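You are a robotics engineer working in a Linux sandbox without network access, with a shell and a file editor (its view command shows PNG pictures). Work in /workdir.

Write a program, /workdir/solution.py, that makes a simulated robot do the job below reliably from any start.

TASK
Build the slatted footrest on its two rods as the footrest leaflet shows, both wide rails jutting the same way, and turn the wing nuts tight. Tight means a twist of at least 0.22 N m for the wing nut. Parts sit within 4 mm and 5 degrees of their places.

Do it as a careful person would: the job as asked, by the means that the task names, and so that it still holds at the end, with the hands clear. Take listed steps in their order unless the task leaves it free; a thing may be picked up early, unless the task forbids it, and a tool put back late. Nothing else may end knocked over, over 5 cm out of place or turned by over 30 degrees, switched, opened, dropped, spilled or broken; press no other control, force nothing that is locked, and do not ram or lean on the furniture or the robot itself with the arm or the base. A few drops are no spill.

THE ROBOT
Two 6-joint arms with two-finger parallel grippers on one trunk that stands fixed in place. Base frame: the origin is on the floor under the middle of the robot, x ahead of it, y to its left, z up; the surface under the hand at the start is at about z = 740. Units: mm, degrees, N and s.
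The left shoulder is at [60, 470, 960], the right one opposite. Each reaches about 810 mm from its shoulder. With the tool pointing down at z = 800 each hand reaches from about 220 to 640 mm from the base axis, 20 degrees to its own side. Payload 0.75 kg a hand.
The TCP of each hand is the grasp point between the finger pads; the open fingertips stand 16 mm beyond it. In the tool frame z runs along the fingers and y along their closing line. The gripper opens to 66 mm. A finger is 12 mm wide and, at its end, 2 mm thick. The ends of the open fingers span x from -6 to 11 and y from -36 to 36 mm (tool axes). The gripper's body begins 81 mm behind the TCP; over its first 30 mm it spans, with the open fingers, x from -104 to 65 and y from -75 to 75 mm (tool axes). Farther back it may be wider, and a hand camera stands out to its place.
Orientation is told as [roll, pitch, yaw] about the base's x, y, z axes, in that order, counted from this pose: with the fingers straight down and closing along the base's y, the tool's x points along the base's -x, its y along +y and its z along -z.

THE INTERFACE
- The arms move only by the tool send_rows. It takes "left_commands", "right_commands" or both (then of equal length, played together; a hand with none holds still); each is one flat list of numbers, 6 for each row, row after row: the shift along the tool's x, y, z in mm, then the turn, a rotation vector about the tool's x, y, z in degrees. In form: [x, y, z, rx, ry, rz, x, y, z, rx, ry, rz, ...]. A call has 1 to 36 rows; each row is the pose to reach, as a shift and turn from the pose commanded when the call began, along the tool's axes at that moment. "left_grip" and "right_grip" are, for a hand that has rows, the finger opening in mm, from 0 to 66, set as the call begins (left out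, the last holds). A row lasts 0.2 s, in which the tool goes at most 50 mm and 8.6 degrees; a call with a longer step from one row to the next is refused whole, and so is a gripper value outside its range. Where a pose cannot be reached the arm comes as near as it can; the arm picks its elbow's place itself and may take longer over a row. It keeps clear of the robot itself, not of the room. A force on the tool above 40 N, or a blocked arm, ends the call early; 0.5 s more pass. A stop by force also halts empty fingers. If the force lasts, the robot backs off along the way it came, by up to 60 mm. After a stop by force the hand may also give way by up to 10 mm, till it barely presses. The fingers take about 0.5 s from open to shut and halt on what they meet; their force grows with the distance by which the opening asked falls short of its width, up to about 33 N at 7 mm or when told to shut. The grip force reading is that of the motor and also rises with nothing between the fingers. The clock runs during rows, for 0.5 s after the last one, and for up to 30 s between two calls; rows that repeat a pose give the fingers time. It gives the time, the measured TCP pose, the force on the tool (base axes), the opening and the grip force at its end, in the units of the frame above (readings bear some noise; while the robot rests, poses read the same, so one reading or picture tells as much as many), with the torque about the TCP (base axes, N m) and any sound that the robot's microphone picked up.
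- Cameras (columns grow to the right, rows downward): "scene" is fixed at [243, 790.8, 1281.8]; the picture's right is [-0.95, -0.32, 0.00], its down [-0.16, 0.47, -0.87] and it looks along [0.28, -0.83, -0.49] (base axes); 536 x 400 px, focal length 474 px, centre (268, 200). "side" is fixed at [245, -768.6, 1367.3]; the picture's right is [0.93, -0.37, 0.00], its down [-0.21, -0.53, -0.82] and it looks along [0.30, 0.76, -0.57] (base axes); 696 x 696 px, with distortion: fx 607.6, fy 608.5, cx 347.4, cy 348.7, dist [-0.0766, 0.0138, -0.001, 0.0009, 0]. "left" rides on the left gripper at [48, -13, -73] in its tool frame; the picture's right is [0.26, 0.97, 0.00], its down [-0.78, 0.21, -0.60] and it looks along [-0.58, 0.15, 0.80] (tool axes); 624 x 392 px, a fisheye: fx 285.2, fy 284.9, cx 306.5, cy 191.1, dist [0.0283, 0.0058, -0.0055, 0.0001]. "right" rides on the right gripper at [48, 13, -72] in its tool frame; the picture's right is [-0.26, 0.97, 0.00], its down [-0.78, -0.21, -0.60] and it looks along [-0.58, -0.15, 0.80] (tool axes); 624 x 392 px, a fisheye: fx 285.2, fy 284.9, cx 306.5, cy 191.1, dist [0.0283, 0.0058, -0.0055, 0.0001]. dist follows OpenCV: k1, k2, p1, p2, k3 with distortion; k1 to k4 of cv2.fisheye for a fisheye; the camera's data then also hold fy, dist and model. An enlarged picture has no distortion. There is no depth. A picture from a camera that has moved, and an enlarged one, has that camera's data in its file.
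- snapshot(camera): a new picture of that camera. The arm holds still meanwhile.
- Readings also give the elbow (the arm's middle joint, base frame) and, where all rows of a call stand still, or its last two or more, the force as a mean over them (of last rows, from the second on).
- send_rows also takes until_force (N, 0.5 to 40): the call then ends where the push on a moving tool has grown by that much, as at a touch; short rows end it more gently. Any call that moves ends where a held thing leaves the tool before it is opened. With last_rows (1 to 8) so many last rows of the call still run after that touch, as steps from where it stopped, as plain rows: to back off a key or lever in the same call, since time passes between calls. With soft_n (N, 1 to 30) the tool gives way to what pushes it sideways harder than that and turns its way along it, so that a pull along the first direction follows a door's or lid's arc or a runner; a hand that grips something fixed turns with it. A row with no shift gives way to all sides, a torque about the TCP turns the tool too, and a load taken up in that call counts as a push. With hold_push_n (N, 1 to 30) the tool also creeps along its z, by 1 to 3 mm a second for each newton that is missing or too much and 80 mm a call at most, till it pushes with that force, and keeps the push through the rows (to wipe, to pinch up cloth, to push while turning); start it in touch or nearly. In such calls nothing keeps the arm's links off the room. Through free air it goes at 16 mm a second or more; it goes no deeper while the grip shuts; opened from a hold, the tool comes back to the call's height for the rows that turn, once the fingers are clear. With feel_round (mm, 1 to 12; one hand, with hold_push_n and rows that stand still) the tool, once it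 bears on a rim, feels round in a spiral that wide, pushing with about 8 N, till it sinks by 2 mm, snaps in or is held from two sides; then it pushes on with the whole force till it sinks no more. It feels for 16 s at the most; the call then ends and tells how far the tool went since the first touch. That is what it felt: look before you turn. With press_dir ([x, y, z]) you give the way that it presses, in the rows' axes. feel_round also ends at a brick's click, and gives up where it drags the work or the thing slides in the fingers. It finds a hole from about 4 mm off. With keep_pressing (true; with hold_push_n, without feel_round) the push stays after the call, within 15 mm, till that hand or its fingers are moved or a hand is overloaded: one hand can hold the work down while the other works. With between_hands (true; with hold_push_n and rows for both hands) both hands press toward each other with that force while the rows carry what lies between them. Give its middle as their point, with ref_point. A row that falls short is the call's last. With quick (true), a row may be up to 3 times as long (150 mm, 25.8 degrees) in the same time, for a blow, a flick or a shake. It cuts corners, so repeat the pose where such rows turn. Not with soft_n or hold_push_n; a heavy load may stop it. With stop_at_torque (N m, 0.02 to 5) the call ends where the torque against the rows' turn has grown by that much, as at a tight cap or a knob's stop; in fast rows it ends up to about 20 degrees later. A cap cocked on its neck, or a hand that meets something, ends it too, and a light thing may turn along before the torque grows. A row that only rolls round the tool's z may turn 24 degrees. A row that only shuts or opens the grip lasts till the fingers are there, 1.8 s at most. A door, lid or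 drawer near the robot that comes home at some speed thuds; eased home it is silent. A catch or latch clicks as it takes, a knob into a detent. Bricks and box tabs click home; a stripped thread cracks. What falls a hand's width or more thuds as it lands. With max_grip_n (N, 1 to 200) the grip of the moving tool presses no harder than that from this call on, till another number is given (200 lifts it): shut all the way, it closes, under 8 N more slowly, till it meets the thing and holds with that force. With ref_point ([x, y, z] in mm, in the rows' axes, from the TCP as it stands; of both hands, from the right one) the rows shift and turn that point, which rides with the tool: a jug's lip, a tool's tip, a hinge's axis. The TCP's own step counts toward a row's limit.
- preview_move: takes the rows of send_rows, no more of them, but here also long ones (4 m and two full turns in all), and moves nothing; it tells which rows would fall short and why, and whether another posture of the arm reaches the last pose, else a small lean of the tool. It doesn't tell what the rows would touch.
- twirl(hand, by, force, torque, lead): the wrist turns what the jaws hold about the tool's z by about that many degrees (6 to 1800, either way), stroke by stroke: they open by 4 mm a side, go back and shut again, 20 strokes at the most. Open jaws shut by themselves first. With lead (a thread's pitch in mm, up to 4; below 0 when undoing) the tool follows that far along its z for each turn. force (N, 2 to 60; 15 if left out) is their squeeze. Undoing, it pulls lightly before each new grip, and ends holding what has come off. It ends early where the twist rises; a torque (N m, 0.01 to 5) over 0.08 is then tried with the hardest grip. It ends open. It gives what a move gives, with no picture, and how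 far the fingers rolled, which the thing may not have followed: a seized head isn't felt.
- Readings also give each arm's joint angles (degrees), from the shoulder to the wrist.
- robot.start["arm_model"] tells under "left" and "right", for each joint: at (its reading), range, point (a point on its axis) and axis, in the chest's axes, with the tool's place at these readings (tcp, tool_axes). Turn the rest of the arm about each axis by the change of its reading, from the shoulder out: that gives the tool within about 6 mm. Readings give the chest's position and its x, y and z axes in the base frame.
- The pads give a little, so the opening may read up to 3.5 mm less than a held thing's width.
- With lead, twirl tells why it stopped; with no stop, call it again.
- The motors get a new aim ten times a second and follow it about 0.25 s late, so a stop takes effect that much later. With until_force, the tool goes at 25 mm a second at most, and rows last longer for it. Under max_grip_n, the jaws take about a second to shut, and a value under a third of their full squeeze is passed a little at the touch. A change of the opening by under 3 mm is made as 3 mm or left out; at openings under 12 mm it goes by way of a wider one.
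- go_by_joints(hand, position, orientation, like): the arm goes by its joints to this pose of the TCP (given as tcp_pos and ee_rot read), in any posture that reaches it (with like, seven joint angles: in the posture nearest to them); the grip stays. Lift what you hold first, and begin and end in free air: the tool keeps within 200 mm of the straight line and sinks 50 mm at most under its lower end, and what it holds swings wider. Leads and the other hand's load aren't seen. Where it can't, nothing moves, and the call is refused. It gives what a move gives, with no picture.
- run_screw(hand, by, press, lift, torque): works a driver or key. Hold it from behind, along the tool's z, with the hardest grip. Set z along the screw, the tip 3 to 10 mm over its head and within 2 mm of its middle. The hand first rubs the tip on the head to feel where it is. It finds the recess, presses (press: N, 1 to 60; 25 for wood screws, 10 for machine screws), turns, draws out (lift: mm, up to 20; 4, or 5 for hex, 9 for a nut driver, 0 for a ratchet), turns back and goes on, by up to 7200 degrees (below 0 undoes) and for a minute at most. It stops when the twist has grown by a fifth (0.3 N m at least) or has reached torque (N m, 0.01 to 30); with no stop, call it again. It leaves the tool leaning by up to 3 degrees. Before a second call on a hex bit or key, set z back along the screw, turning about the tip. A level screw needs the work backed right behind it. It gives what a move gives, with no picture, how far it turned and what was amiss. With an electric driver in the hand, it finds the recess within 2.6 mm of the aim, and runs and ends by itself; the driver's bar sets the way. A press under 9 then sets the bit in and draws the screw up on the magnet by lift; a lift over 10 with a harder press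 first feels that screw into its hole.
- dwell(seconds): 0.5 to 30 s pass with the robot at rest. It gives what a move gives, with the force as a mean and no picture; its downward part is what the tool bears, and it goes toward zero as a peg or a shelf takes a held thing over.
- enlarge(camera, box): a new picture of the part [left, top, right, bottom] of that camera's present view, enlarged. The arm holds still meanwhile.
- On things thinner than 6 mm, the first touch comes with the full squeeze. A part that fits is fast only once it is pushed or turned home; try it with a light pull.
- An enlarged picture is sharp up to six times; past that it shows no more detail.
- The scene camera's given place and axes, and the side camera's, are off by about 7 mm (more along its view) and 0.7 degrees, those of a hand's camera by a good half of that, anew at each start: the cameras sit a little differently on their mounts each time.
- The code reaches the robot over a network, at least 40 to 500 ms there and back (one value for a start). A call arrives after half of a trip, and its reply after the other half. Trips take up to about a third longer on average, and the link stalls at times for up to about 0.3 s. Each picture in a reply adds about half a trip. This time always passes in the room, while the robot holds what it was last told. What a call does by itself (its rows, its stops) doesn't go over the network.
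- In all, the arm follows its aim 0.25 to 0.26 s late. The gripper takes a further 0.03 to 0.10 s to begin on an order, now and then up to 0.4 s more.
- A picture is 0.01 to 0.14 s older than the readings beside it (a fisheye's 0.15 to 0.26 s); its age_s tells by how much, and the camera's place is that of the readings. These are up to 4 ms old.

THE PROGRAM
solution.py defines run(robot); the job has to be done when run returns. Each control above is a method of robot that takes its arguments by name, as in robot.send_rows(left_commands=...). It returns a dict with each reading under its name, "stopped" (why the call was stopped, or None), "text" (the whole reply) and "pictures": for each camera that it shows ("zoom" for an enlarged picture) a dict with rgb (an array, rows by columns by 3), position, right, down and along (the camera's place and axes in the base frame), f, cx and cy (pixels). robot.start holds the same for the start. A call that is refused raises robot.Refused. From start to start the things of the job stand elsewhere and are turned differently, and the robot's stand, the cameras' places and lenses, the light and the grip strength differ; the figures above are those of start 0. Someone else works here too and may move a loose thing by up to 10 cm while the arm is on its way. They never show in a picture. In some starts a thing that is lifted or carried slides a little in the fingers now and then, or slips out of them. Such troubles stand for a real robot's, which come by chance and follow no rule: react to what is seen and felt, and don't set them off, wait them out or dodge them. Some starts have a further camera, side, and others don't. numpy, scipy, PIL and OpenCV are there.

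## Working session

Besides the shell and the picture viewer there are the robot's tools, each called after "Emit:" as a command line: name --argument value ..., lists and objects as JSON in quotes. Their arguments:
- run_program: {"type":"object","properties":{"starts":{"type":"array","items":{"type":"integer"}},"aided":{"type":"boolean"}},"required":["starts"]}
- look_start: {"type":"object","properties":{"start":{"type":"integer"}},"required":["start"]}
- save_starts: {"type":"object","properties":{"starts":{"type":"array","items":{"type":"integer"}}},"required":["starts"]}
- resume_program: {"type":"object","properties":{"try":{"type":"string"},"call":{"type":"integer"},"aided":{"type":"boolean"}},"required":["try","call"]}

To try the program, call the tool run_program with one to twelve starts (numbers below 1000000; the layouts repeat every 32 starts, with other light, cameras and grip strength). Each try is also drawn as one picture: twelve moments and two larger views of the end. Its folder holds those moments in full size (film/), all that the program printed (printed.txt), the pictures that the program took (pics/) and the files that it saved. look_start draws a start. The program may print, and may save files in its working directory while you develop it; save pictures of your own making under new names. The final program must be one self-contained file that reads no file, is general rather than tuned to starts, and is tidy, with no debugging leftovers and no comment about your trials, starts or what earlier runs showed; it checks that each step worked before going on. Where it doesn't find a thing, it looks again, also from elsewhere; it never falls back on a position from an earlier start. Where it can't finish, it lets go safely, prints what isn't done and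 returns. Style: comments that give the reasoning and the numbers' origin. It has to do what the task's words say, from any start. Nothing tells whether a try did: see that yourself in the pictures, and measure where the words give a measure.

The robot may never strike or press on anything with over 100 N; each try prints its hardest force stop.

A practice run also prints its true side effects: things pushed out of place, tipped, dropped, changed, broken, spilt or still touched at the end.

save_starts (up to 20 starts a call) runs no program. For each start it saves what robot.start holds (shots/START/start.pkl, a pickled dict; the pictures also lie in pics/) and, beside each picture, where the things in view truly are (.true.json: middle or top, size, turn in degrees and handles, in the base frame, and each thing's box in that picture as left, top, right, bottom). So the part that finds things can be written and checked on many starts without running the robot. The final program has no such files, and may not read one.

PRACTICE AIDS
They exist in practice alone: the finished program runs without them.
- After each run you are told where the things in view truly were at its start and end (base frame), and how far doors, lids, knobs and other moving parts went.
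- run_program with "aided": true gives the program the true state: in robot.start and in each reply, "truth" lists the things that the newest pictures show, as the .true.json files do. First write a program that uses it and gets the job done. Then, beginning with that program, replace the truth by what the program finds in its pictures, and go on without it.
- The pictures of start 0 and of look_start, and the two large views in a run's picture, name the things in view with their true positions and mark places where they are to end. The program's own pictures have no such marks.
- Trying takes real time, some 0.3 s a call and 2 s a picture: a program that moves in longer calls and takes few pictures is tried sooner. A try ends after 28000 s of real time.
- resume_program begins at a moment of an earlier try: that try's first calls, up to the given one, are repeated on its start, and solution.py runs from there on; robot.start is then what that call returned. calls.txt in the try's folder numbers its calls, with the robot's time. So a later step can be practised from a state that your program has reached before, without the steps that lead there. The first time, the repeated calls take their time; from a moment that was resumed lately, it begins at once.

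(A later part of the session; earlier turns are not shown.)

```bash
cd /workdir; cat src/g_rig.py src/h_job.py
```

```text
# ---------------------------------------------------------------------------------------------------------------
# Moving and looking
# ---------------------------------------------------------------------------------------------------------------
class Rig:
    """Both arms with their cameras. All poses are in the calibrated frame."""

    def __init__(self, robot):
        self.robot = robot
        self.left, self.right = self.arms = [Arm(robot.start, side) for side in ("left", "right")]
        self.lenses = {arm: Lens(robot.start["pictures"][arm.side]) for arm in self.arms}

    def other(self, arm):
        return self.right if arm is self.left else self.left

    def note(self, reply):
        for arm in self.arms:
            arm.read(reply)
        return reply

    def sync(self, arm):
        """Rows count from the commanded pose, which no reading gives. An absolute aim makes it known."""
        arm.goal = arm.q.copy()
        arm.aim = arm.q + arm.bias(arm.q)[0]
        p, R = (a[0] for a in arm.chain(arm.aim)[:2])
        angles = Rotation.from_matrix(R @ TOOL_DOWN).as_euler("xyz", degrees=True)
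        try:
            self.note(self.robot.go_by_joints(hand=arm.side, position=p.tolist(), orientation=angles.tolist(),
                                              like=np.insert(arm.aim, 2, 0.0).tolist()))
        except self.robot.Refused:
            arm.aim = arm.q.copy()   # a stop sets the commanded pose to the measured one

    def play(self, aims, grips=None, **options):
        """Sends joint aims {arm: rows of angles} as tool rows."""
        count = max(len(rows) for rows in aims.values())
        for first in range(0, count, 36):
            call, ends = dict(options, quick=True), {}
            for arm, rows in aims.items():
                part = rows[np.minimum(np.arange(first, min(first + 36, count)), len(rows) - 1)]
                p, R = arm.chain(np.r_[[arm.aim], part])[:2]
                call[arm.side + "_commands"] = np.c_[(p[1:] - p[0]) @ R[0], turn_of(R[0].T @ R[1:])].ravel().tolist()
                if grips and arm in grips and first == 0:
                    call[arm.side + "_grip"] = float(grips[arm])
                ends[arm] = part[-1]
            stopped = self.note(self.robot.send_rows(**call))["stopped"]
            for arm in aims:
                arm.aim = ends[arm]
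            if stopped:
                for arm in aims:
                    self.sync(arm)
                raise Trouble(f"a move was {stopped}")

    def follow(self, paths, grips=None, shake=0):
        """Runs joint paths {arm: rows}, aiming ahead by what sag and friction will take off.

        Friction leaves a joint anywhere within its breakaway angle. A dying shake of so many rows at the end
        leaves it near the middle of that band."""
        aims = {}
        for arm, path in paths.items():
            way = np.clip(np.diff(np.r_[[arm.goal], path], axis=0) / 0.1, -1, 1)
            rows = path + arm.bias(path) + DRAG * way
            rest = path[-1] + arm.bias(path[-1])
            if shake:
                size = np.geomspace(np.array([2.0, 1.3, 2.0, 2.0, 2.0, 1.6]), 0.45, shake) * BREAKAWAY
                sign = (-1.0) ** np.arange(shake)[:, None] * np.array([1, 1, -1, 1, 1, 1])
                aims[arm] = np.r_[rows, rest + size * sign, rest]
            else:
                aims[arm] = np.r_[rows, rows[-1:], rest]
            arm.goal = path[-1]
        self.play(aims, grips)
        # Sag and the intended touches leave a hand up to 15 mm off. Farther off, the commanded pose is in doubt.
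        astray = [arm for arm in paths if np.linalg.norm(arm.pose()[0] - arm.pose(arm.goal)[0]) > 25]
        for arm in astray:
            self.sync(arm)
        if astray:
            raise Trouble(f"the {astray[0].side} hand did not get where it was sent")

    def paths(self, plans, speed):
        """Joint rows along straight lines through {arm: poses}. Both arms pass their poses at the same moments."""
        paths = {arm: [arm.goal] for arm in plans}
        for targets in zip(*plans.values()):
            legs = [(arm, *arm.pose(paths[arm][-1]), p, R) for arm, (p, R) in zip(plans, targets)]
            count = int(max(max(np.linalg.norm(p - p0), 3 * np.linalg.norm(turn_of(R @ R0.T)))
                            for _, p0, R0, p, R in legs) / (0.2 * speed)) + 1
            for arm, p0, R0, p, R in legs:
                path, w = paths[arm], turn_of(R @ R0.T)
                path += [path[-1]] * (len(path) > 1)   # a repeated row keeps the corner from being cut
                for s in np.arange(1, count + 1) / count:
                    path.append(arm.solve(p0 + s * (p - p0), turn(s * w) @ R0, path[-1]))
        return {arm: np.array(path[1:]) for arm, path in paths.items()}

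    def move(self, plans, grips=None, speed=200.0, shake=0):
        self.follow(self.paths(plans, speed), grips, shake)

    def plunge(self, depths):
        """Lowers by {arm: mm} with the shoulders alone. Friction holds the other joints, so the aim is kept."""
        paths = {}
        for arm, depth in depths.items():
            lever = np.linalg.norm((arm.pose()[0] - arm.shoulder)[:2])
            arm.goal = arm.q.copy()
            paths[arm] = arm.q + np.linspace(0, np.degrees(depth / lever), 8)[1:, None] * np.eye(6)[1]
        self.follow(paths)

    def roll(self, arm, angle):
        """Turns the last joint alone to this angle, which counts clockwise as seen from behind the fingers."""
        change = arm.sense * angle - arm.aim[5]
        steps = np.linspace(0, change, int(abs(change) / 20) + 2)[1:]
        self.play({arm: arm.aim + np.r_[steps, change][:, None] * np.eye(6)[5]})
        arm.goal = arm.q.copy()

    def grip(self, grips, force=200):
        self.play({arm: arm.aim[None] for arm in grips}, grips, max_grip_n=force)

    def look(self, arm, point=None, radius=0.0):
        """The camera's whole picture, or an enlargement of what lies within the radius of a point."""
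        if point is None:
            return View(arm, self.robot.snapshot(camera=arm.side)["pictures"][arm.side], self.other(arm))
        eye, axes = (a[0] for a in arm.cameras(arm.q))
        lens = self.lenses[arm]
        half = np.clip(lens.f[0] * radius / np.linalg.norm(point - eye), 40, 190)
        middle = np.clip(lens.pixels((point - eye) @ axes), half, lens.size - half)
        box = [int(edge) for edge in (*(middle - half), *(middle + half))]
        return View(arm, self.robot.enlarge(camera=arm.side, box=box)["pictures"]["zoom"], self.other(arm))


# ---------------------------------------------------------------------------------------------------------------
# Handling the parts on the table
# ---------------------------------------------------------------------------------------------------------------
# x, y, z, azimuth, lean and roll of the left hand; the right one mirrors it. The poses cover the work area from
# above the rods, and swing every joint far enough for its offset to show.
SURVEY = [(330, 300, 1000, -20, -15, 0), (450, 330, 960, -15, -20, 0), (450, 200, 960, -35, -10, 0),
          (540, 190, 960, -30, 20, 0), (560, 200, 960, -30, 25, 75), (580, 250, 960, -25, 30, 150),
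          (480, 250, 1050, -25, 0, 100), (380, 190, 960, -75, 15, 0), (420, 300, 960, 20, 10, 0),
          (480, 300, 960, -20, 0, -75), (520, 330, 960, -20, 10, -150), (330, 220, 960, -40, -10, -40)]
PARKED = (330, 380, 960, -20, 10, 0)
HOVER = 45.0   # the hand looks at a part from this height; the fingertips then pass over everything that lies flat


def mirrored(arm, x, y, z, azimuth, lean, roll):
    side = np.sign(arm.shoulder[1])
    return np.array([x, side * y, z], float), stance(side * azimuth, lean, side * roll)


def opening_for(shape):
    """Enough to clear the part by some millimetres on each side, and no more, since neighbours may lie close."""
    return min(66.0, shape.width + (10 if shape.is_bar else 16))


class Bench(Rig):
    """The robot together with what it knows of the things on the table."""

    def __init__(self, robot):
        super().__init__(robot)
        self.base, self.rods, self.clutter = None, {}, np.zeros((0, 3))
        self.stack, self.loose = [], []       # the parts on the rods, the base rail first, and those on the table
        self.loads, self.origins = {}, {}     # for each hand: what it holds, in its frame, and as it lay

    def survey(self, attempt):
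        """Pictures of the work area; each further attempt takes them from other places."""
        shift = (25 * heading(135 * attempt) + 12 * UP) * (attempt > 0)
        views = []
        for pose in SURVEY:
            self.move({arm: [mirrored(arm, *pose[:3] + shift, *pose[3:])] for arm in self.arms},
                      {arm: 12 for arm in self.arms})   # nearly shut, the fingers hide least
            views += [self.look(arm) for arm in self.arms]
        self.move({arm: [mirrored(arm, *PARKED)] for arm in self.arms})
        return views

    def find_all(self, views, may_be_tipped=False):
        if len(self.stack) <= 1:   # later the base rail is covered, and the rods are sighted for each part anyway
            found = find_base(views)
            if found is None:
                raise Trouble("the rail with the two rods was not found")
            self.base, self.rods, self.stack = found[0], dict(zip(self.arms, found[1])), [found[0]]
        self.loose = find_loose(views, self.stack, may_be_tipped)
        self.clutter = self.clutter[distance(self.covers(), self.clutter) > 15]
        log('found', sorted((p.shape.name[0]+p.shape.name[-3:], *p.p[:2].round().astype(int).tolist(), round(p.yaw)) for p in self.loose))

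    def get_bearings(self, attempt):
        """Calibrates the arms and finds everything."""
        for arm in self.arms:
            self.sync(arm)
        views = self.survey(attempt)
        sightings = matched_features(views)
        calibrate(views, self.arms, sightings, (80, 40, 20, 10, 5, 3, 2, 2))
        self.find_all(views)
        points, miss = calibrate(views, self.arms, with_landmarks(sightings, views, self.parts()), (5, 3, 2))
        log('calibrated', miss, len(points))
        # Whatever else stands up from the table, the leaflet above all, is known only by its features.
        self.clutter = points[points[:, 2] > TABLE + 6]
        self.find_all(views)

    def parts(self, but=None):
        return [part for part in (*self.stack, *self.rods.values(), *self.loose) if part is not but]

    def obstacles(self, but=None):
        return np.concatenate([STAND, self.clutter, *(part.outline() for part in self.parts(but))])

    def covers(self, but=None):
        return [s for part in self.parts(but) for s in part.solids()]

    def travel(self, arm, pose, opening=None, shake=0):
        """Up, across and down. Takes the shortest way that leaves 30 mm of room, so loads are carried low."""
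        start, obstacles = arm.pose(arm.goal), self.obstacles()
        load = self.loads[arm].solids() if arm in self.loads else ()
        middle = (start[0] + pose[0]) / 2
        outward = turn([0, 0, azimuth_of(middle - arm.shoulder) - facing(pose[1])]) @ pose[1]
        vias = [[]] + [[(np.array([x, y, middle[2]]), R)] for x in (middle[0], 400, 340)
                       for y, R in ((middle[1], outward), (start[0][1], start[1]))]
        lowest = max(start[0][2], pose[0][2])
        routes = []
        for height, via in itertools.product([lowest, *np.arange(lowest + 35, 990, 35)], vias):
            route = [start] + [raised(corner, height - corner[0][2]) for corner in (start, *via, pose)] + [pose]
            route = [b for a, b in zip(route, route[1:]) if np.linalg.norm(b[0] - a[0]) > 2 or b is pose]
            routes.append((len(between([start] + route, 10)) + (height - lowest) / 5 * bool(load), route))
        best, best_cost = None, np.inf
        for cost, route in sorted(routes, key=lambda entry: entry[0]):
            if cost >= best_cost:
                break
            rooms = [clearance(arm, [step], max(arm.gap, opening or 0), obstacles, load)
                     for step in between([start] + route, 20)]
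            cost += (np.clip(30 - np.array(rooms), 0, None) ** 2).sum() / 20
            if cost < best_cost and min(rooms) > 2:
                path = self.paths({arm: route}, 200)
                if arm.allows(path[arm]):
                    best, best_cost = path, cost
        if best is None:
            raise Trouble(f"no free way for the {arm.side} arm")
        self.follow(best, opening and {arm: opening}, shake)

    def carry(self, poses):
        """Takes a load to {arm: pose}. Two hands with a bar between them go up, across and down together."""
        if len(poses) == 1:
            return self.travel(*next(iter(poses.items())))
        routes = {arm: (arm.pose(arm.goal), pose) for arm, pose in poses.items()}
        self.move({arm: [raised(a, max(0, b[0][2] - a[0][2])), raised(b, max(0, a[0][2] - b[0][2])), b]
                   for arm, (a, b) in routes.items()}, speed=120)

    def park(self, arm):
        self.travel(arm, mirrored(arm, *PARKED))

    def withdraw(self, arms):
        """Opens the jaws wherever they are, lifts them straight up and parks."""
        self.grip({arm: min(66, arm.gap + 14) for arm in arms})
        poses = {arm: arm.pose(arm.goal) for arm in arms}
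        self.move({arm: [raised(pose, np.clip(PARKED[2] - pose[0][2], 0, 80))] for arm, pose in poses.items()}, speed=80)
        for arm in arms:
            self.park(arm)

    def plan_grips(self, arms, part, lean=0):
        """Poses {arm: pose} for taking the part, and their cost; infinite where there is no room."""
        obstacles, poses, total = self.obstacles(part), {}, 0.0
        for arm in arms:
            choices = (grip_choices(arm, part, lean) if len(arms) == 1
                       else end_grip_choices(part, part.hole_near(arm.shoulder)))
            poses[arm], cost = best_grip(arm, choices, opening_for(part.shape), obstacles)
            total += cost
        return poses, total

    def look_before_gripping(self, arm, part, pose):
        """The part as the hand's own camera finds it; measured so, the calibration's errors drop out."""
        shape = part.shape
        pivot = part.hole_near(pose[0] + 40 * heading(facing(pose[1]))) + (12 if shape.kind is NUT else LAYER) * UP
        view = self.look(arm) if shape.is_bar else self.look(arm, part.at(pivot), 45)
        fit = Fit(view, part, [5, 5, 2, 0, 0, shape.twist], pivot, covers=self.covers(part))
        # A bar that was pushed along itself still fits with its long edges; only its hole tells.
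        hole = Fit(view, fit.part, [0.5, 0.5, 0.5, 0, 0, 0], pivot, 8) if shape.is_bar else fit
        log('hover', shape.name, fit.support, hole.support, fit.point - part.at(pivot), view, fit.part)
        if min(fit.support, hole.support + 0.2 * shape.is_bar) < shape.least_support:
            raise Trouble(f"the {shape.name} is not where it was seen")
        return fit.part

    def close_on(self, shape, poses, force=200):
        """From above, brings the open jaws to {arm: pose} and shuts them on a part."""
        self.move({arm: [raised(pose, 30)] for arm, pose in poses.items()}, shake=8)
        self.move({arm: [pose] for arm, pose in poses.items()}, speed=40)
        log('down', [arm.pose()[0] - poses[arm][0] for arm in poses])
        if shape.kind is NUT:
            # A descent ends up to 5 mm high, too much for so low a part. Nearly shut, the jaws slide down beside
            # it until they rest on its flange, or on the table where it is tipped.
            self.grip({arm: shape.width + 4 for arm in poses})
            log('loose', [(arm.gap, arm.pose()[0] - poses[arm][0]) for arm in poses])
            self.plunge({arm: arm.pose()[0][2] - p[2] + 10 for arm, (p, R) in poses.items()})
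            log('flange', [(arm.gap, arm.pose()[0] - poses[arm][0], arm.force) for arm in poses])
        self.grip({arm: 0 for arm in poses}, force)
        log('shut', [(arm.gap, arm.pose()[0] - poses[arm][0]) for arm in poses])
        for arm in poses:
            if not -4 < arm.gap - shape.width < 2:   # the pads give by up to 3.5 mm
                raise Trouble(f"the jaws shut to {arm.gap} mm on the {shape.name}")

    def pick(self, arms, part, lean=0):
        poses, cost = self.plan_grips(arms, part, lean)
        if cost == np.inf:
            raise Trouble(f"no room for the fingers round the {part.shape.name}")
        for arm in arms:
            self.travel(arm, raised(poses[arm], HOVER), opening_for(part.shape))
        seen = {arm: self.look_before_gripping(arm, part, poses[arm]) for arm in arms}
        for arm, (p, R) in poses.items():
            change = seen[arm].R @ part.R.T
            poses[arm] = seen[arm].p + change @ (p - part.p), change @ R
        self.close_on(part.shape, poses)
        for arm in arms:
            self.loads[arm], self.origins[arm] = seen[arm].seen_from(*arm.pose()), seen[arm]
            self.loads[arm].p[1] *= part.shape.is_bar   # the jaws have drawn a small part to their middle
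        self.loose.remove(part)
        self.move({arm: [raised(pose, HOVER)] for arm, pose in poses.items()}, speed=80)
        for arm in arms:
            self.check_load(arm)

    def check_load(self, arm):
        """Measures how the part sits in the hand."""
        load = self.loads[arm]
        p, R = arm.pose()
        pivot = (np.array([0, 0, 5.0]) - load.p) @ load.R * (1, 0, 0) * load.shape.is_bar + 10 * UP
        view = self.look(arm) if load.shape.is_bar else self.look(arm, load.carried(p, R).at(pivot), 40)
        pose = view.tools[arm]
        twist = load.shape.twist
        fit = Fit(view, load.carried(*pose), [3, 3, 3, 3, 3, twist], pivot)
        if fit.support < load.shape.least_support + 0.1:   # it may have slid or swung between the pads
            turns = [[0, angle, 0] for angle in range(-24, 25, 8)] + [[0, 0, 2.5 * twist], [0, 0, -2.5 * twist]]
            swung = [load.carried(-PAD, np.eye(3)).carried(PAD, turn(change)) for change in turns]
            fit = max([fit] + [Fit(view, part.carried(*pose), [8, 8, 10, 4, 4, twist], pivot) for part in swung],
                      key=lambda fit: fit.support)
        log('load', load.shape.name, fit.support, fit.point - load.carried(*pose).at(pivot),
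            turn_of(fit.part.R @ load.carried(*pose).R.T), 'up', fit.part.R[:, 2], 'in', fit.part.seen_from(*pose).at(pivot), arm.gap, view, fit.part)
        if fit.support < load.shape.least_support - 0.1:
            raise Trouble(f"the {load.shape.name} does not sit in the {arm.side} hand as it should")
        self.loads[arm] = fit.part.seen_from(*pose)
        if arm.gap < load.shape.width - 4.5:
            raise Trouble(f"the {load.shape.name} is slipping out of the {arm.side} hand")

    def holding(self, arm, part):
        """The pose in which the hand has its load where the given part is."""
        R = part.R @ self.loads[arm].R.T
        return part.p - R @ self.loads[arm].p, R

    def free_spot(self, arm, takers, lean, pitch=0):
        """Where to lay the load so that the takers can get it: near the middle, between the robot and the rail.

        With a pitch, the load is set down turned by that much about the jaws' closing line."""
        load, obstacles = self.loads[arm], self.obstacles()
        shape = load.shape
        if shape is SPACER:
            yaws = [azimuth_of([380, 0, 0] - arm.shoulder) - facing(load.R.T)]
        elif isinstance(shape, Tipped):
            yaws = range(0, 360, 30)
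        else:
            yaws = [self.base.yaw] if shape is RAIL else [self.base.yaw + flip - 90 * (shape is NUT) for flip in (0, 180)]
        pitched = Part(shape, [0, 0, 0]).carried(0, turn([0, pitch, 0]))
        spots = [pitched.carried(np.array([x, y, TABLE - pitched.outline()[:, 2].min()]), turn([0, 0, yaw]))
                 for x in range(290, 471, 15) for y in range(-120, 81, 20) for yaw in yaws]

        def twist(spot):
            p, R = self.holding(arm, spot)
            return abs(wrap(facing(R) - azimuth_of(p - arm.shoulder)))

        for spot in sorted(spots, key=lambda spot: np.hypot(spot.p[0] - 400, spot.p[1]) + twist(spot) / 2):
            if (twist(spot) < 160 and distance(spot.solids(), obstacles).min() > 25
                    and best_grip(arm, [(0, self.holding(arm, spot))], opening_for(shape), obstacles)[1] < 8
                    and self.plan_grips(takers, spot, lean)[1] < 22):
                return spot
        raise Trouble(f"no free spot for the {shape.name}")

    def lay_down(self, arm, spot):
        self.travel(arm, raised(self.holding(arm, spot), HOVER - 10))
        self.check_load(arm)
        pose = self.holding(arm, spot)
        self.move({arm: [raised(pose, -3)]}, speed=40)   # a little deeper, so that the table is sure to bear it
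        part = self.loads.pop(arm).carried(*arm.pose())
        log('laid', part.p - spot.p, part.R[:, 2])
        self.loose.append(Part(part.shape, [*part.p[:2], TABLE], part.yaw))
        self.grip({arm: opening_for(part.shape)})
        self.move({arm: [raised(pose, HOVER)]}, speed=100)
        return self.loose[-1]

    def stand_up(self, part):
        """Takes a tipped part with the hand leaning one way and sets it down leaning the other way.

        The camera allows a lean of 42 degrees over the table, the housing opposite it 35. That leaves a nut 38
        degrees short of upright, and from within 55 it rocks onto its flange by itself."""
        costs = {arm: self.plan_grips([arm], part, 42)[1] for arm in self.arms}
        arm = min(costs, key=costs.get)
        if costs[arm] >= 24:   # it doesn't lie right for the whole lean
            self.pick([arm], part, 42)
            part = self.lay_down(arm, self.free_spot(arm, [arm], 42))
        self.pick([arm], part, 42)
        fingers = self.loads[arm].R[2]   # their direction in the part's frame
        lean = np.degrees(np.arctan2(fingers[0], -fingers[2]))
        spot = self.free_spot(arm, [], 0, lean + np.copysign(35, lean))
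        self.lay_down(arm, spot)
        body = part.shape.body.carried(spot.p, spot.R)
        self.loose[-1] = Part(body.shape, [*body.p[:2], TABLE], body.yaw)
        self.park(arm)
```

```bash
cd /workdir; cat src/i_thread.py src/j_nuts.py src/z_run.py src/dev.py
```

```text
# ---------------------------------------------------------------------------------------------------------------
# Putting parts on the rods
# ---------------------------------------------------------------------------------------------------------------
SIGHTING_HEIGHT = 30.0   # from here the hand's camera sees the rod below the part that it holds
ENTERED = 3.5            # a part that misses stops within 3 mm of the tip; one that enters goes 5 mm or more
NUT_DROP = 8.0           # a nut slips this far over the tip before its thread takes


class Stacker(Bench):
    def hole(self, arm):
        """The lower end of the load's hole next to the hand, in the hand's frame."""
        return self.loads[arm].at(self.loads[arm].hole_near(np.zeros(3)))

    def over_rod(self, arm, height):
        """The pose in which the load is upright, with its hole that high above the tip of the arm's own rod."""
        load, tip = self.loads[arm], self.rods[arm].p
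        if load.shape.is_bar:
            yaw = self.base.yaw + 180 * (abs(wrap(load.carried(*arm.pose()).yaw - self.base.yaw)) > 90)
        else:
            yaw = azimuth_of(tip - arm.shoulder) - facing(load.R.T)
        R = turn([0, 0, yaw]) @ load.R.T
        return tip + height * UP - R @ self.hole(arm), R

    def gap_to_rod(self, arm):
        """From the rod's tip to the load's hole."""
        p, R = arm.pose()
        return p + R @ self.hole(arm) - self.rods[arm].p

    def sight_rods(self, arms):
        """Finds the rods' tips from two places. The same cameras see the loads, so their errors drop out."""
        across = self.over_rod(arms[0], 0)[1][:, 1]
        fits = {arm: [] for arm in arms}
        step = 80 if len(arms) == 2 else 55   # far enough for the load to leave the tip in view
        for aside in (-step * np.sign(across[0]) * across, np.zeros(3)):
            poses = {arm: self.over_rod(arm, SIGHTING_HEIGHT) for arm in arms}
            self.move({arm: [(p + aside, R)] for arm, (p, R) in poses.items()}, speed=120, shake=6)
            for arm in arms:
                self.check_load(arm)
                view = self.look(arm, self.rods[arm].p - 20 * UP, 35)
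                covers = self.loads[arm].carried(*view.tools[arm]).solids(1.0) + self.covers(self.rods[arm])
                fit = Fit(view, self.rods[arm], [4, 4, 3, 0, 0, 0], covers=covers)
                log('rod', fit.support, fit.point - self.rods[arm].p, np.sqrt(np.diag(fit.spread))[:3], view, fit.part)
                fits[arm].append(fit)
        for arm in arms:
            if min(fit.support for fit in fits[arm]) < 0.45:
                raise Trouble(f"the {arm.side} rod is not where it was")
            # The rod's apparent width is a poor measure of its distance, so little is believed along each ray.
            rays = [unit(fit.point - fit.view.eye) for fit in fits[arm]]
            spreads = [fit.spread[:3, :3] + 0.02 * np.eye(3) + 25 * np.outer(ray, ray) for fit, ray in zip(fits[arm], rays)]
            tip = weighted_mean([fit.point for fit in fits[arm]], spreads)
            log('tip', tip, tip - self.rods[arm].p, [tip - fit.point for fit in fits[arm]])
            self.rods[arm].p = tip
        if len(arms) == 2:
            # Along a bar the two cameras face each other and err opposite ways. Holes and rods are equally far
            # apart, so the mean is right for both, and the arms don't pull against each other.
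            along = self.base.R[:, 0]
            misfit = (self.gap_to_rod(arms[0]) - self.gap_to_rod(arms[1])) @ along * along / 2
            self.rods[arms[0]].p, self.rods[arms[1]].p = self.rods[arms[0]].p + misfit, self.rods[arms[1]].p - misfit

    def line_up(self, arms, waiting, tolerance):
        """Sets the holes just above the waiting arms' rods. Each try scatters by 0.8 mm; their mean miss is aimed off."""
        heights = np.array([4 if arm in waiting else -8 for arm in arms])
        misses, aim_off = [], np.zeros((len(arms), 3))
        for _ in range(8):
            poses = [self.over_rod(arm, height) for arm, height in zip(arms, heights)]
            self.move({arm: [(p + off, R)] for arm, (p, R), off in zip(arms, poses, aim_off)}, speed=60, shake=12)
            gaps = np.array([self.gap_to_rod(arm) for arm in arms])
            for arm, gap in zip(arms, gaps):   # the plunge follows an arc about the shoulder
                reach = self.rods[arm].p - arm.shoulder
                gap[:2] += max(0, gap[2]) * reach[2] * reach[:2] / (reach[:2] @ reach[:2])
            log('set', *gaps)
            if all(np.linalg.norm(gap[:2]) < tolerance for arm, gap in zip(arms, gaps) if arm in waiting):
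                return
            misses.append(gaps - heights[:, None] * UP - aim_off)
            aim_off = -np.sum(misses, 0) / (len(misses) + 1)

    def thread(self, arms):
        """Gets the rods into the load's holes. The chamfer of a rod catches a hole from 2 mm off."""
        for _ in range(4):
            self.sight_rods(arms)
            waiting = list(arms)
            for _ in range(2):
                self.line_up(arms, waiting, 0.7 if self.loads[arms[0]].shape is NUT else 1.2)
                self.plunge({arm: self.gap_to_rod(arm)[2] + 10 for arm in waiting})
                for arm in arms:
                    self.check_load(arm)
                log('plunged', [self.gap_to_rod(arm) for arm in arms])
                waiting = [arm for arm in arms if self.gap_to_rod(arm)[2] > -ENTERED]
                if not waiting:
                    return
                self.move({arm: [self.over_rod(arm, 8 if arm in waiting else -8)] for arm in arms}, speed=60)
            self.move({arm: [self.over_rod(arm, SIGHTING_HEIGHT)] for arm in arms}, speed=60)
        raise Trouble(f"the {self.loads[arms[0]].shape.name} did not go on")

    def top_of(self, arm):
        """The height of the stack on this arm's rod."""
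        rod = self.rods[arm].p
        layers = [part for part in self.stack if np.linalg.norm((part.at(part.hole_near(rod)) - rod)[:2]) < 30]
        return self.base.p[2] + LAYER * len(layers)

    def place_for(self, shape, arms):
        """The next part, where it comes to rest on these arms' rods."""
        tip = np.mean([self.rods[arm].p for arm in arms], 0)
        place = Part(shape, [*tip[:2], tip[2] - NUT_DROP if shape is NUT else self.top_of(arms[0])], self.base.yaw)
        place.p -= place.R @ shape.holes.mean(0)
        return place

    def slide_down(self, arms, place):
        """Takes the load down the rods until it rests or the hand nears a rod's tip, and lets go."""
        height = place.p[2] - self.rods[arms[0]].p[2] - 2
        obstacles = np.concatenate([rod.outline() for rod in self.rods.values()])
        while height < -12 and min(clearance(arm, [self.over_rod(arm, height)], place.shape.width, obstacles)
                                   for arm in arms) < 8:
            height += 4
        self.move({arm: [self.over_rod(arm, height)] for arm in arms}, speed=40)
        log('slid', height, place.p[2] - self.rods[arms[0]].p[2], [self.gap_to_rod(arm) for arm in arms], [arm.force for arm in arms])
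        above = {arm: [self.over_rod(arm, 25)] for arm in arms}
        self.loads.clear()
        self.grip({arm: min(66, place.shape.width + 16) for arm in arms})
        self.move(above, speed=100)

    def lift_of(self, place, arm):
        """How far above its place such a part sits on this arm's rod; None where none shows."""
        tip = self.rods[arm].p
        outward = azimuth_of(tip - arm.shoulder)
        self.travel(arm, (tip - 80 * heading(outward) + 55 * UP, stance(outward, 10)))
        if place.shape is NUT:
            return None if self.sight_nut(arm, place.p - 3 * UP) is None else 0.0
        pivot = place.hole_near(tip) + LAYER * UP
        view = self.look(arm, (place.at(pivot) + tip) / 2, 65)
        fit = Fit(view, place, [2, 2, 3, 0, 0, 0.5], pivot, 55, self.covers())
        if fit.support < 0.72:   # a bar that hangs is askew, by up to the 6 degrees that its holes allow
            higher = [place.carried(lift * UP, np.eye(3)) for lift in np.arange(0, tip[2] - place.p[2] - 10, 5)]
            fit = max((Fit(view, part, [2, 2, 3, 3, 3, 0.5], pivot, 55, self.covers()) for part in higher),
                      key=lambda fit: fit.support)
        log('mounted', fit.support, fit.point - place.at(pivot), view, fit.part)
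        return fit.point[2] - place.at(pivot)[2] if fit.support > 0.62 else None

    def press_down(self, place, arm, start, end):
        """Pushes a part down its rod with the fingertips, from one height above its place to another."""
        if place.shape.is_bar:
            pose = end_grip_choices(place, place.hole_near(arm.shoulder))[0][1]
        else:
            outward = azimuth_of(place.p - arm.shoulder)
            pose = grip_pose(place.p - 15 * heading(outward), stance(outward, 26))
        self.travel(arm, raised(pose, LAYER + start + 20), 12)
        self.move({arm: [raised(pose, LAYER + end - 6)]}, speed=30)
        self.move({arm: [(pose[0] + (self.rods[arm].p[2] + 30 - pose[0][2]) * UP, pose[1])]})

    def settle(self, place, arms):
        """Tells whether such a part is on these rods, and sees to it that it is down in its place."""
        for _ in range(8):
            lifts = {arm: self.lift_of(place, arm) for arm in arms}
            if all(lift is None for lift in lifts.values()):
                return False
            if None not in lifts.values():
                high = max(lifts, key=lifts.get)
                if lifts[high] < 4:
                    return True
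                # Askew, a bar wedges on the rods. Made level, it slides again.
                self.press_down(place, high, lifts[high], max(0.0, min(lifts.values()) - 8))
        raise Trouble(f"the {place.shape.name} is on the rods but not down in its place")

    def sight_nut(self, arm, point):
        """The nut that stands on the rod near this point, or None. Its wings may point anywhere."""
        view = self.look(arm, point + 12 * UP, 40)
        fit = max((Fit(view, Part(NUT, point, yaw), [2.5, 2.5, 4, 0, 0, 6], 10 * UP) for yaw in range(0, 180, 10)),
                  key=lambda fit: fit.support)
        log('nut', fit.support, fit.part.p, fit.part.yaw, view, fit.part)
        return fit.part if fit.support > NUT.least_support else None

    def fetch(self, shape, arms):
        """Gets a part of this kind into these hands, with the lean that they need at the rods."""
        # Leaning outward adds reach, and lets the camera look under the load. The nut's short hub allows least.
        lean = {SPACER: 30, NUT: 18}.get(shape, 22)
        about = [part for part in self.loose if part.shape.kind is shape]
        if about and not any(part.shape is shape for part in about):
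            self.stand_up(min(about, key=lambda part: np.linalg.norm(part.p - self.base.p)))
        offers = [(self.plan_grips([arm], part, lean)[1], part, arm)
                  for part in self.loose if part.shape is shape for arm in self.arms]
        if not offers:
            raise Trouble(f"no {shape.name} was found")
        # Spacers close to the rail go first: the growing stack would bar the way to them.
        _, part, giver = min(offers, key=lambda offer: (offer[0] == np.inf, offer[0] if shape is not SPACER else
                                                        distance(self.base.solids(), offer[1].p) + offer[0] / 4))
        poses, cost = self.plan_grips(arms, part, lean)
        if shape.is_bar:   # it has to lie as on the rods, and a wide rail to jut the same way as the base rail
            ready = cost < 25 and abs(wrap(part.yaw - self.base.yaw, 360 if shape is RAIL else 180)) < 10
        else:
            ready = cost < np.inf and lean_of(poses[arms[0]][1]) > lean - 7
        if not ready:
            self.pick([giver], part, 6 if shape is NUT else lean)
            part = self.lay_down(giver, self.free_spot(giver, arms, lean))
            if giver not in arms:
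                self.park(giver)
        self.pick(arms, part, lean)

    def put_on(self, place, arms):
        self.fetch(place.shape, arms)
        short = 80 * heading(0) * place.shape.is_bar   # where a bar is first sighted from
        self.carry({arm: (p - short, R) for arm in arms for p, R in [self.over_rod(arm, SIGHTING_HEIGHT)]})
        self.thread(arms)
        self.slide_down(arms, place)
        if not self.settle(place, arms):
            raise Trouble(f"the {place.shape.name} does not show on its rod")

    def let_go(self):
        """Frees and parks both hands. A load that is on the rods stays there; any other goes back where it lay."""
        self.loads = {arm: load for arm, load in self.loads.items() if arm.gap > 2}
        holding, empty = list(self.loads), [arm for arm in self.arms if arm not in self.loads]
        if empty:
            self.withdraw(empty)
        if not holding:
            return
        gaps = np.array([self.gap_to_rod(arm) for arm in holding])
        at_rods = np.linalg.norm(gaps[:, :2], axis=1).min() < 20
        if not at_rods or gaps[:, 2].max() > -ENTERED:
            if at_rods:
                self.move({arm: [self.over_rod(arm, SIGHTING_HEIGHT)] for arm in holding}, speed=60)
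            poses = {arm: self.holding(arm, self.origins[arm]) for arm in holding}
            self.carry({arm: raised(pose, HOVER) for arm, pose in poses.items()})
            self.move({arm: [raised(pose, -3)] for arm, pose in poses.items()}, speed=40)
        self.loads.clear()
        self.withdraw(holding)


# ---------------------------------------------------------------------------------------------------------------
# Turning the wing nuts, and the job as a whole
# ---------------------------------------------------------------------------------------------------------------
# A leaning hand wobbles as it rolls. Under the full squeeze it would rock the stack; under 10 N it loses the nut.
LIGHT_GRIP = 14
# Twists as the wrist's motor reads them (N m). Its own friction adds up to 0.17, so 0.6 leaves a wide margin over
# the 0.22 that is asked. A seated nut gains only 0.03 for each degree, so steps of some degrees are gentle.
SEATED, TIGHT = 0.3, 0.6
ROLL_END = 170.0   # the last joint ends at 175 degrees

# The leaflet's order, from the base rail up.
ORDER = [SPACER, SLAT, SPACER, SLAT, SPACER, RAIL, NUT]
ATTEMPTS = 7


class Job(Stacker):
    def nut_grip(self, arm, nut):
        """The wings between the fingers, and the hand as upright as the arm's reach allows."""
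        outward = azimuth_of(nut.p - arm.shoulder)
        for lean in range(4, 40):
            pose = grip_pose(nut.p, stance(outward, lean, wrap(outward - nut.yaw, 180)), NUT_GRIP_HEIGHT)
            if overreach(arm, *raised(pose, 20)) < 0:
                break
        return pose

    def twist(self, arm):
        return -arm.torque @ arm.pose()[1][:, 2]

    def turn_nut(self, arm, step, twist):
        """Rolls in steps until the wrist ends or meets this twist; tells whether it has met it."""
        while self.twist(arm) < twist and arm.sense * arm.aim[5] < ROLL_END - 1:
            self.roll(arm, min(arm.sense * arm.aim[5] + step, ROLL_END))
            log('twist', arm.sense * arm.q[5], arm.sense * (arm.aim[5] - arm.q[5]), self.twist(arm), arm.gap)
        return self.twist(arm) >= twist

    def tighten(self, arm, place):
        """Turns the nut down by half turns, looking at it before each new grip."""
        outward = heading(azimuth_of(place.p - arm.shoulder))
        self.travel(arm, raised(self.nut_grip(arm, Part(NUT, place.p, azimuth_of(outward))), HOVER), opening_for(NUT))
        point, tight, aim_off, plays = place.p - 3 * UP, False, -1.5, []
        while len(plays) < 7 or plays[-7] - plays[-1] > 1:   # six half turns should bring it down by 3.7 mm
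            nut = self.sight_nut(arm, point)
            if nut is None:
                raise Trouble(f"no wing nut shows on the {arm.side} rod")
            point, play = nut.p, nut.p[2] - self.top_of(arm)
            plays.append(play)
            log('play', play)
            if tight:
                if play > 2.5:
                    raise Trouble(f"the {arm.side} wing nut binds above the rail")
                return
            try:
                p, R = self.nut_grip(arm, nut)
                self.close_on(NUT, {arm: (p + aim_off * outward, R)}, LIGHT_GRIP)
                # The jaws centre the hand sideways only. Its miss along them is made up for at the next grip.
                aim_off -= 0.5 * ((arm.pose()[0] - p) @ outward + 1)
                if self.turn_nut(arm, 60 if play > 3 else 15, SEATED):
                    self.grip({arm: 0})
                    tight = self.turn_nut(arm, 4, TIGHT)
            except Trouble as trouble:
                print(f"Gripping the nut anew: {trouble}")
                log('Mishap', str(trouble))
            # The fingers go back above the wings. Opened wide instead, the lower one would catch the rail's edge.
            self.grip({arm: opening_for(NUT)})
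            self.plunge({arm: -40})
            self.roll(arm, 0)
        raise Trouble(f"the {arm.side} wing nut does not get tight")

    def begin(self, attempt):
        self.get_bearings(attempt)
        if len(self.loose) < sum(1 if shape.is_bar else 2 for shape in ORDER) and attempt < 2:
            raise Trouble("not all parts were found")

    def mount(self, shape, arms, attempt):
        """After a failed attempt the part may be on its rod after all, or lie anywhere."""
        place = self.place_for(shape, arms)
        if not attempt:
            self.put_on(place, arms)
        elif not self.settle(place, arms):
            for arm in arms:
                self.park(arm)
            self.find_all(self.survey(attempt), may_be_tipped=True)
            self.put_on(place, arms)
        if shape is NUT:
            self.tighten(arms[0], self.place_for(shape, arms))
        for arm in arms:
            self.park(arm)
        self.stack.append(place)

    def steps(self):
        """Each step's name and what does it. Each arm serves the rod on its own side; a bar takes both."""
        steps = [("finding the parts", self.begin)]
        for shape in ORDER:
            for arms in [self.arms] if shape.is_bar else [[self.left], [self.right]]:
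                rods = "both rods" if shape.is_bar else f"the {arms[0].side} rod"
                steps.append((f"a {shape.name} on {rods}", functools.partial(self.mount, shape, arms)))
        return steps

    def succeeds(self, action, *arguments):
        try:
            action(*arguments)
            return True
        except (Trouble, self.robot.Refused) as trouble:
            print(f"Trouble: {trouble}")
            log('Trouble', str(trouble))
            return False

    def persist(self, step):
        for attempt in range(ATTEMPTS):
            if self.succeeds(step, attempt):
                return True
            if not any(self.succeeds(self.let_go) for _ in range(3)):
                break
        return False


def run(robot):
    job = Job(robot)
    steps = job.steps()
    for number, (name, step) in enumerate(steps):
        if not job.persist(step):
            print("Not done: " + "; ".join(name for name, _ in steps[number:]))
            return
    print("The footrest is built and both wing nuts are tight.")

import pickle,os,time,json,glob
np.set_printoptions(precision=2,suppress=True,linewidth=200)
def V(*a): return np.array(a,float)
def START(): return int(os.getcwd().split('start')[-1])
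def rep(arm,tag=''):
    p,R=arm.pose(); g,Rg=arm.pose(arm.goal)
    print(tag,arm.side,p.round(1),'err',(p-g).round(1),turn_of(R@Rg.T).round(1),'gap',arm.gap,arm.squeeze,'F',arm.force,'T',arm.torque)
def true_parts(s):
    th={}
    for f in glob.glob(f'/workdir/shots/{s%32}/pics/*.true.json'):
        for t in json.load(open(f))['things']: th[(t['name'],tuple(t['centre']))]=t
    out=[]
    for t in th.values():
        sh={'round spacer':SPACER,'wing nut':NUT,'footrest slat':SLAT,'wide beech rail':RAIL}.get(t['name'])
        if sh: out.append(Part(sh,t['centre'][:2]+[740],t['yaw']+(180 if sh is RAIL else 0)))
    return out
class Pk(pickle.Pickler):
    def persistent_id(s,o):
        if isinstance(o,Shape): return ('shape',o.name)
        if type(o).__name__=='Robot': return ('robot',)
        if isinstance(o,type) and globals().get(o.__name__) is o and o.__module__ in('<run_path>','lib','__main__','builtins') and hasattr(o,'__dict__') and o.__name__ in('Arm','View','Lens','Part','Rig','Job','Bench','Stacker','Fitter'): return ('class',o.__name__)
class Up(pickle.Unpickler):
    robot=None
    def persistent_load(s,i):
        if i[0]=='shape': return {x.name:x for x in(SPACER,NUT,SLAT,RAIL,ROD,*TIPPED.values())}[i[1]]
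        return s.robot if i[0]=='robot' else globals()[i[1]]
def dump(o,f): 
    with open(f,'wb') as h: Pk(h).dump(o)
def undump(f,robot=None):
    u=Up(open(f,'rb')); u.robot=robot; return u.load()
def overlay(view,parts,k=1,cols=((0,255,255),(255,0,255),(255,255,0),(0,255,0)),text=''):
    im=cv2.resize(view.rgb[...,::-1],None,fx=k,fy=k,interpolation=cv2.INTER_CUBIC)
    for p,c in zip(parts,itertools.cycle(cols)):
        pts,_=p.shape.edges((view.eye-p.p)@p.R); pts=p.at(pts); ok=view.sees(pts)&~hidden(p.solids(-.3),view.eye,pts)
        for u in (view.pixels(pts[ok])+.5)*k-.5: cv2.circle(im,(int(u[0]*16),int(u[1]*16)),24,c,-1,cv2.LINE_AA,4)
    cv2.putText(im,text,(5,im.shape[0]-8),0,.7,(0,0,0),4); cv2.putText(im,text,(5,im.shape[0]-8),0,.7,(255,255,255),1)
    return im
LIMIT=[1500,2600]
CALLS=[0]; TRUTH=[None]; NLOG=[0]; CLOCK=[0]
class Enough(Exception): pass
class Robot:
    def __init__(s,r): s.r=r; s.start=r.start; s.Refused=r.Refused
    def __getattr__(s,n):
        f=getattr(s.r,n)
        def g(**k):
            if CALLS[0]>LIMIT[0] or CLOCK[0]>LIMIT[1]: raise Enough()
            o=f(**k); CALLS[0]+=1
            if o.get('truth'): TRUTH[0]=o['truth']
            if 'clock' in o: CLOCK[0]=o['clock']
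            return o
        return g
def log(tag,*a):
    view=[x for x in a if isinstance(x,View)]; parts=[x for x in a if isinstance(x,Part)]
    t=' '.join(('%.2f'%x if isinstance(x,float) else str(x).replace('array','')) for x in a if not isinstance(x,(View,Part)))
    with open('log.txt','a') as f: print(CALLS[0],'%.0fs'%CLOCK[0],tag,t,file=f)
    if view: cv2.imwrite('L%04d_%s.jpg'%(CALLS[0],tag),overlay(view[0],parts,text=tag+' '+t[:40]))
def checkpoint(job,name):
    dump((job,CALLS[0]),'ck_%s.pkl'%name); log('CHECKPOINT',name)
def restore(robot,run,name):
    job,CALLS[0]=undump(glob.glob(f'/workdir/runs/{run}_start{START()}/ck_{name}.pkl')[0],robot); job.left.sense,job.right.sense=-1,1; return job
def become(job,cls):
    job.__class__=cls; return job
def tr(name,near):
    c=[t for t in TRUTH[0] or [] if t['name']==name]
    return min(c,key=lambda t:np.linalg.norm(V(*t['centre'])-near)) if c else None
def keep_views(cls):
    old=cls.survey
    def survey(self,poses):
        v=old(self,poses); dump((self,v),'views_%04d.pkl'%CALLS[0]); return v
    cls.survey=survey
```

```bash
cd /workdir; for d in runs/032_start*; do echo "== $d"; grep -E "Trouble|Mishap" $d/log.txt | cut -c1-170; done
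```

```text
== runs/032_start0
419 874s Mishap a move was stopped in row 2 (left hand): the held thing left the tool; the commanded pose is now the measured one
851 1743s Trouble the right hand did not get where it was sent
== runs/032_start1
209 368s Trouble the jaws shut to 0.0 mm on the slat
652 1060s Trouble no wing nut was found
== runs/032_start10
750 1190s Mishap a move was stopped in row 5 (right hand): the held thing left the tool; the commanded pose is now the measured one
== runs/032_start11
217 371s Trouble the slat is not where it was seen
404 672s Trouble a move was stopped in row 5 (left hand): the held thing left the tool; the commanded pose is now the measured one
538 898s Mishap the jaws shut to 23.1 mm on the wing nut
572 953s Mishap the jaws shut to 19.6 mm on the wing nut
646 1077s Mishap the jaws shut to 23.1 mm on the wing nut
668 1113s Mishap the jaws shut to 19.6 mm on the wing nut
677 1127s Mishap the jaws shut to 18.9 mm on the wing nut
732 1202s Mishap the jaws shut to 18.9 mm on the wing nut
== runs/032_start14
39 32s Trouble not all parts were found
82 98s Trouble the rail with the two rods was not found
529 864s Mishap the jaws shut to 19.0 mm on the wing nut
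589 966s Mishap a move was stopped in row 1 (left hand): the held thing left the tool; the commanded pose is now the measured one
616 1002s Trouble the left wing nut does not get tight
847 1345s Mishap a move was stopped in row 1 (right hand): the held thing left the tool; the commanded pose is now the measured one
== runs/032_start15
212 353s Trouble a move was stopped in row 4 (right hand): the held thing left the tool; the commanded pose is now the measured one
445 722s Mishap the jaws shut to 23.2 mm on the wing nut
454 736s Mishap the jaws shut to 21.7 mm on the wing nut
637 1014s Mishap a move was stopped in row 1 (left hand): the held thing left the tool; the commanded pose is now the measured one
785 1250s Mishap a move was stopped in row 1 (right hand): the held thing left the tool; the commanded pose is now the measured one
== runs/032_start16
== runs/032_start17
605 990s Mishap a move was stopped in row 1 (left hand): the held thing left the tool; the commanded pose is now the measured one
== runs/032_start2
841 1591s Mishap a move was stopped in row 2 (right hand): the held thing left the tool; the commanded pose is now the measured one
== runs/032_start3
41 66s Trouble the spacer is not where it was seen
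850 1407s Mishap a move was stopped in row 2 (right hand): the held thing left the tool; the commanded pose is now the measured one
== runs/032_start7
503 1050s Mishap the jaws shut to 19.6 mm on the wing nut
790 1588s Mishap a move was stopped in row 4 (right hand): the held thing left the tool; the commanded pose is now the measured one
== runs/032_start8
279 457s Trouble a move was stopped in row 5 (left hand): the held thing left the tool; the commanded pose is now the measured one
692 1085s Trouble the wing nut does not show on its rod
721 1125s Trouble no wing nut shows on the right rod
826 1298s Trouble the right wing nut does not get tight
```

```bash
cd /workdir; awk '$1>=780 && $1<=870' runs/032_start0/log.txt | cut -c1-220
```

```text
782 1608s nut 0.87 [553.23 -79.72 883.87] 67.92
782 1608s play 3.42
784 1614s down [([ 0.04, -0.6 ,  2.28])]
785 1616s loose [(20.2, ([ 0.03, -1.01,  3.48]))]
786 1618s flange [(20.4, ([-1.27, -2.42, -4.96]), ([8. , 6.2, 5.5]))]
787 1621s shut [(16.0, ([-1.35, -2.  , -4.46]))]
788 1623s twist 26.38 0.92 0.04 15.00
789 1626s twist 86.68 0.62 0.07 15.80
790 1628s twist 146.91 0.40 0.07 15.00
791 1630s twist 169.64 0.36 0.09 14.50
795 1637s nut 0.86 [553.17 -79.73 883.48] 68.34
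795 1637s play 3.03
797 1644s down [([-0.02, -1.7 ,  3.05])]
798 1645s loose [(20.4, ([ 0.48, -1.49,  3.26]))]
799 1648s flange [(20.6, ([-0.13, -1.7 , -4.49]), ([9.6, 7.6, 7. ]))]
800 1649s shut [(16.2, ([-1.22, -1.4 , -4.39]))]
801 1651s twist 26.11 0.70 0.08 15.00
802 1654s twist 86.60 0.20 0.06 16.00
803 1656s twist 146.52 0.29 0.03 15.00
804 1658s twist 169.88 0.12 0.01 14.50
808 1665s nut 0.85 [553.33 -79.77 882.73] 68.48
808 1665s play 2.29
810 1671s down [([-0.19, -0.52, -1.65])]
811 1672s loose [(20.4, ([ 0.51, -0.59, -3.63]))]
812 1675s flange [(20.4, ([ 0.08, -0.92, -4.13]), ([1.5, 1. , 2.3]))]
813 1676s shut [(16.2, ([-0.82, -0.01, -4.24]))]
814 1678s twist -18.80 0.31 0.02 15.60
815 1680s twist -3.13 -0.36 -0.02 14.50
816 1681s twist 11.20 0.31 0.07 14.50
817 1683s twist 25.73 0.77 0.12 15.00
818 1684s twist 40.50 1.00 0.13 15.30
819 1686s twist 56.00 0.51 0.09 15.60
820 1687s twist 70.93 0.58 0.09 16.00
821 1688s twist 85.91 0.60 0.06 16.00
822 1690s twist 101.18 0.33 0.03 16.00
823 1691s twist 116.02 0.49 0.08 16.00
824 1692s twist 131.40 0.11 0.05 15.60
825 1694s twist 145.98 0.53 0.10 15.10
826 1696s twist 161.00 0.51 0.05 14.80
827 1697s twist 169.80 0.20 0.06 14.60
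831 1705s nut 0.81 [553.39 -79.68 881.82] 72.19
831 1705s play 1.38
833 1711s down [([ 0.19, -0.78,  5.01])]
834 1712s loose [(19.6, ([ 0.29, -0.68,  5.21]))]
835 1715s flange [(19.7, ([-0.78, -1.47, -4.46]), ([-1.4, -0.7,  2. ]))]
836 1716s shut [(16.2, ([-0.9 , -0.98, -4.07]))]
837 1718s twist -22.14 0.00 0.01 15.50
838 1720s twist -7.60 0.47 0.04 14.50
839 1721s twist 6.85 1.02 0.18 14.50
840 1723s twist 21.91 0.96 0.19 15.00
841 1724s twist 36.19 1.68 0.24 15.50
842 1726s twist 51.52 1.35 0.17 16.80
843 1727s twist 64.69 3.18 0.47 17.30
845 1730s twist 68.18 3.69 0.60 16.70
849 1737s nut 0.84 [552.4  -79.64 881.38] 6.00
849 1737s play 0.94
851 1743s Trouble the right hand did not get where it was sent
857 1753s nut 0.81 [552.04 -79.91 881.37] 6.10
859 1756s nut 0.83 [552.65 -79.69 881.36] 5.99
859 1756s play 0.92
861 1763s down [([ 0.35, -0.41,  3.54])]
862 1764s loose [(20.6, ([ 0.54, -0.31,  3.65]))]
863 1767s flange [(20.6, ([-0.34, -1.3 , -5.11]), ([4.1, 3.1, 0.6]))]
864 1770s shut [(16.2, ([-0.57, -0.31, -4.29]))]
865 1771s twist 43.69 0.31 0.05 16.00
866 1772s twist 58.16 0.83 0.12 16.00
867 1774s twist 70.53 3.47 0.55 18.00
869 1776s twist 73.60 4.40 0.69 17.70
```

```bash
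cd /workdir; grep -E "play|Trouble|Mishap|CHECK|nut" runs/032_start14/log.txt | awk '$1>=400 && $1<=720' | cut -c1-200; head -12 runs/032_start14/log.txt | cut -c1-500
```

```text
422 686s CHECKPOINT s8
469 760s CHECKPOINT s9
471 763s hover wing nut 0.84 0.84 [2.42 1.17 0.28]
478 774s load wing nut 0.89 [ 0.52  0.58 -0.81] [-0.42 -0.13 -0.03] up [-0.01  0.02  1.  ] in [ 3.59  0.7  10.8 ] 15.00
481 780s load wing nut 0.85 [-0.06  0.06 -0.03] [-0.37 -0.52 -0.12] up [-0.01  0.01  1.  ] in [ 3.67  0.72 10.8 ] 15.00
484 784s load wing nut 0.84 [ 0.04 -0.   -0.09] [-0.04 -0.06 -0.08] up [ 0.01 -0.    1.  ] in [ 3.66  0.74 10.9 ] 15.00
492 804s load wing nut 0.85 [-0.14  0.06  0.13] [-0.79 -0.75 -0.28] up [0.   0.01 1.  ] in [ 3.77  0.71 10.73] 15.00
497 810s nut 0.86 [547.36 140.34 887.76] 145.36
499 812s nut 0.80 [547.3  140.24 887.51] 145.38
499 812s play 6.43
511 833s nut 0.82 [547.19 140.55 887.08] 0.88
511 833s play 6.01
524 855s nut 0.83 [547.44 140.23 881.48] 1.45
524 855s play 0.41
529 864s Mishap the jaws shut to 19.0 mm on the wing nut
533 869s nut 0.82 [547.52 139.88 886.17] 0.95
533 869s play 5.10
546 892s nut 0.83 [547.26 140.1  885.64] 1.20
546 892s play 4.57
559 913s nut 0.82 [546.36 140.1  885.1 ] 1.09
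559 913s play 4.03
572 936s nut 0.82 [546.02 140.01 884.49] 1.13
572 936s play 3.42
585 958s nut 0.84 [547.11 140.2  883.96] -179.53
585 958s play 2.89
589 966s Mishap a move was stopped in row 1 (left hand): the held thing left the tool; the commanded pose is now the measured one
593 970s nut 0.84 [547.34 140.5  883.89] 11.36
593 970s play 2.81
616 1002s Trouble the left wing nut does not get tight
622 1011s nut 0.88 [546.77 141.21 883.6 ] 1.25
624 1014s nut 0.84 [546.58 141.17 883.52] 1.03
624 1014s play 2.44
647 1044s nut 0.84 [546.55 141.7  882.68] 0.19
647 1044s play 1.61
670 1075s nut 0.83 [546.36 142.04 882.22] 1.02
670 1075s play 1.15
693 1106s nut 0.81 [546.36 141.84 881.61] 0.80
693 1106s play 0.54
716 1136s nut 0.81 [546.96 142.   881.39] 1.31
716 1136s play 0.32
39 32s found [('scer', 476, 313, 0), ('scer', 548, 292, 0), ('scer', 610, 287, 0), ('scer', 679, 165, 0), ('scer', 719, 328, 0), ('slat', 561, -255, -2), ('slat', 565, -186, 4), ('wail', 689, -338, -2), ('wnut', 449, 101, 71)]
39 32s calibrated 0.05 65
39 32s found [('scer', 472, 316, 0), ('scer', 545, 295, 0), ('scer', 607, 290, 0), ('scer', 676, 168, 0), ('scer', 715, 331, 0), ('slat', 557, -252, -2), ('slat', 561, -183, 4), ('wail', 685, -335, -2), ('wnut', 446, 105, 71), ('wnut', 574, 370, 105)]
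39 32s Trouble not all parts were found
82 98s Trouble the rail with the two rods was not found
125 146s found [('scer', 440, 234, 0), ('scer', 475, 315, 0), ('scer', 547, 294, 0), ('scer', 610, 287, 0), ('scer', 678, 166, 0), ('scer', 719, 328, 0), ('slat', 560, -256, -2), ('slat', 563, -186, 4), ('wail', 688, -338, -2), ('wnut', 447, 105, 72), ('wnut', 576, 371, 106)]
125 146s calibrated 0.05 100
125 146s found [('scer', 443, 235, 0), ('scer', 478, 316, 0), ('scer', 549, 295, 0), ('scer', 612, 288, 0), ('scer', 681, 167, 0), ('scer', 722, 328, 0), ('slat', 562, -255, -2), ('slat', 566, -186, 4), ('wail', 690, -338, -2), ('wnut', 449, 106, 71), ('wnut', 578, 370, 106)]
125 146s CHECKPOINT s0
127 179s hover spacer 0.90 0.90 [ 1.94 -0.38  0.7 ]
129 184s down [([ 0.81, -0.2 ,  0.77])]
130 185s shut [(34.7, ([ 1.33, -1.15,  1.04]))]
```

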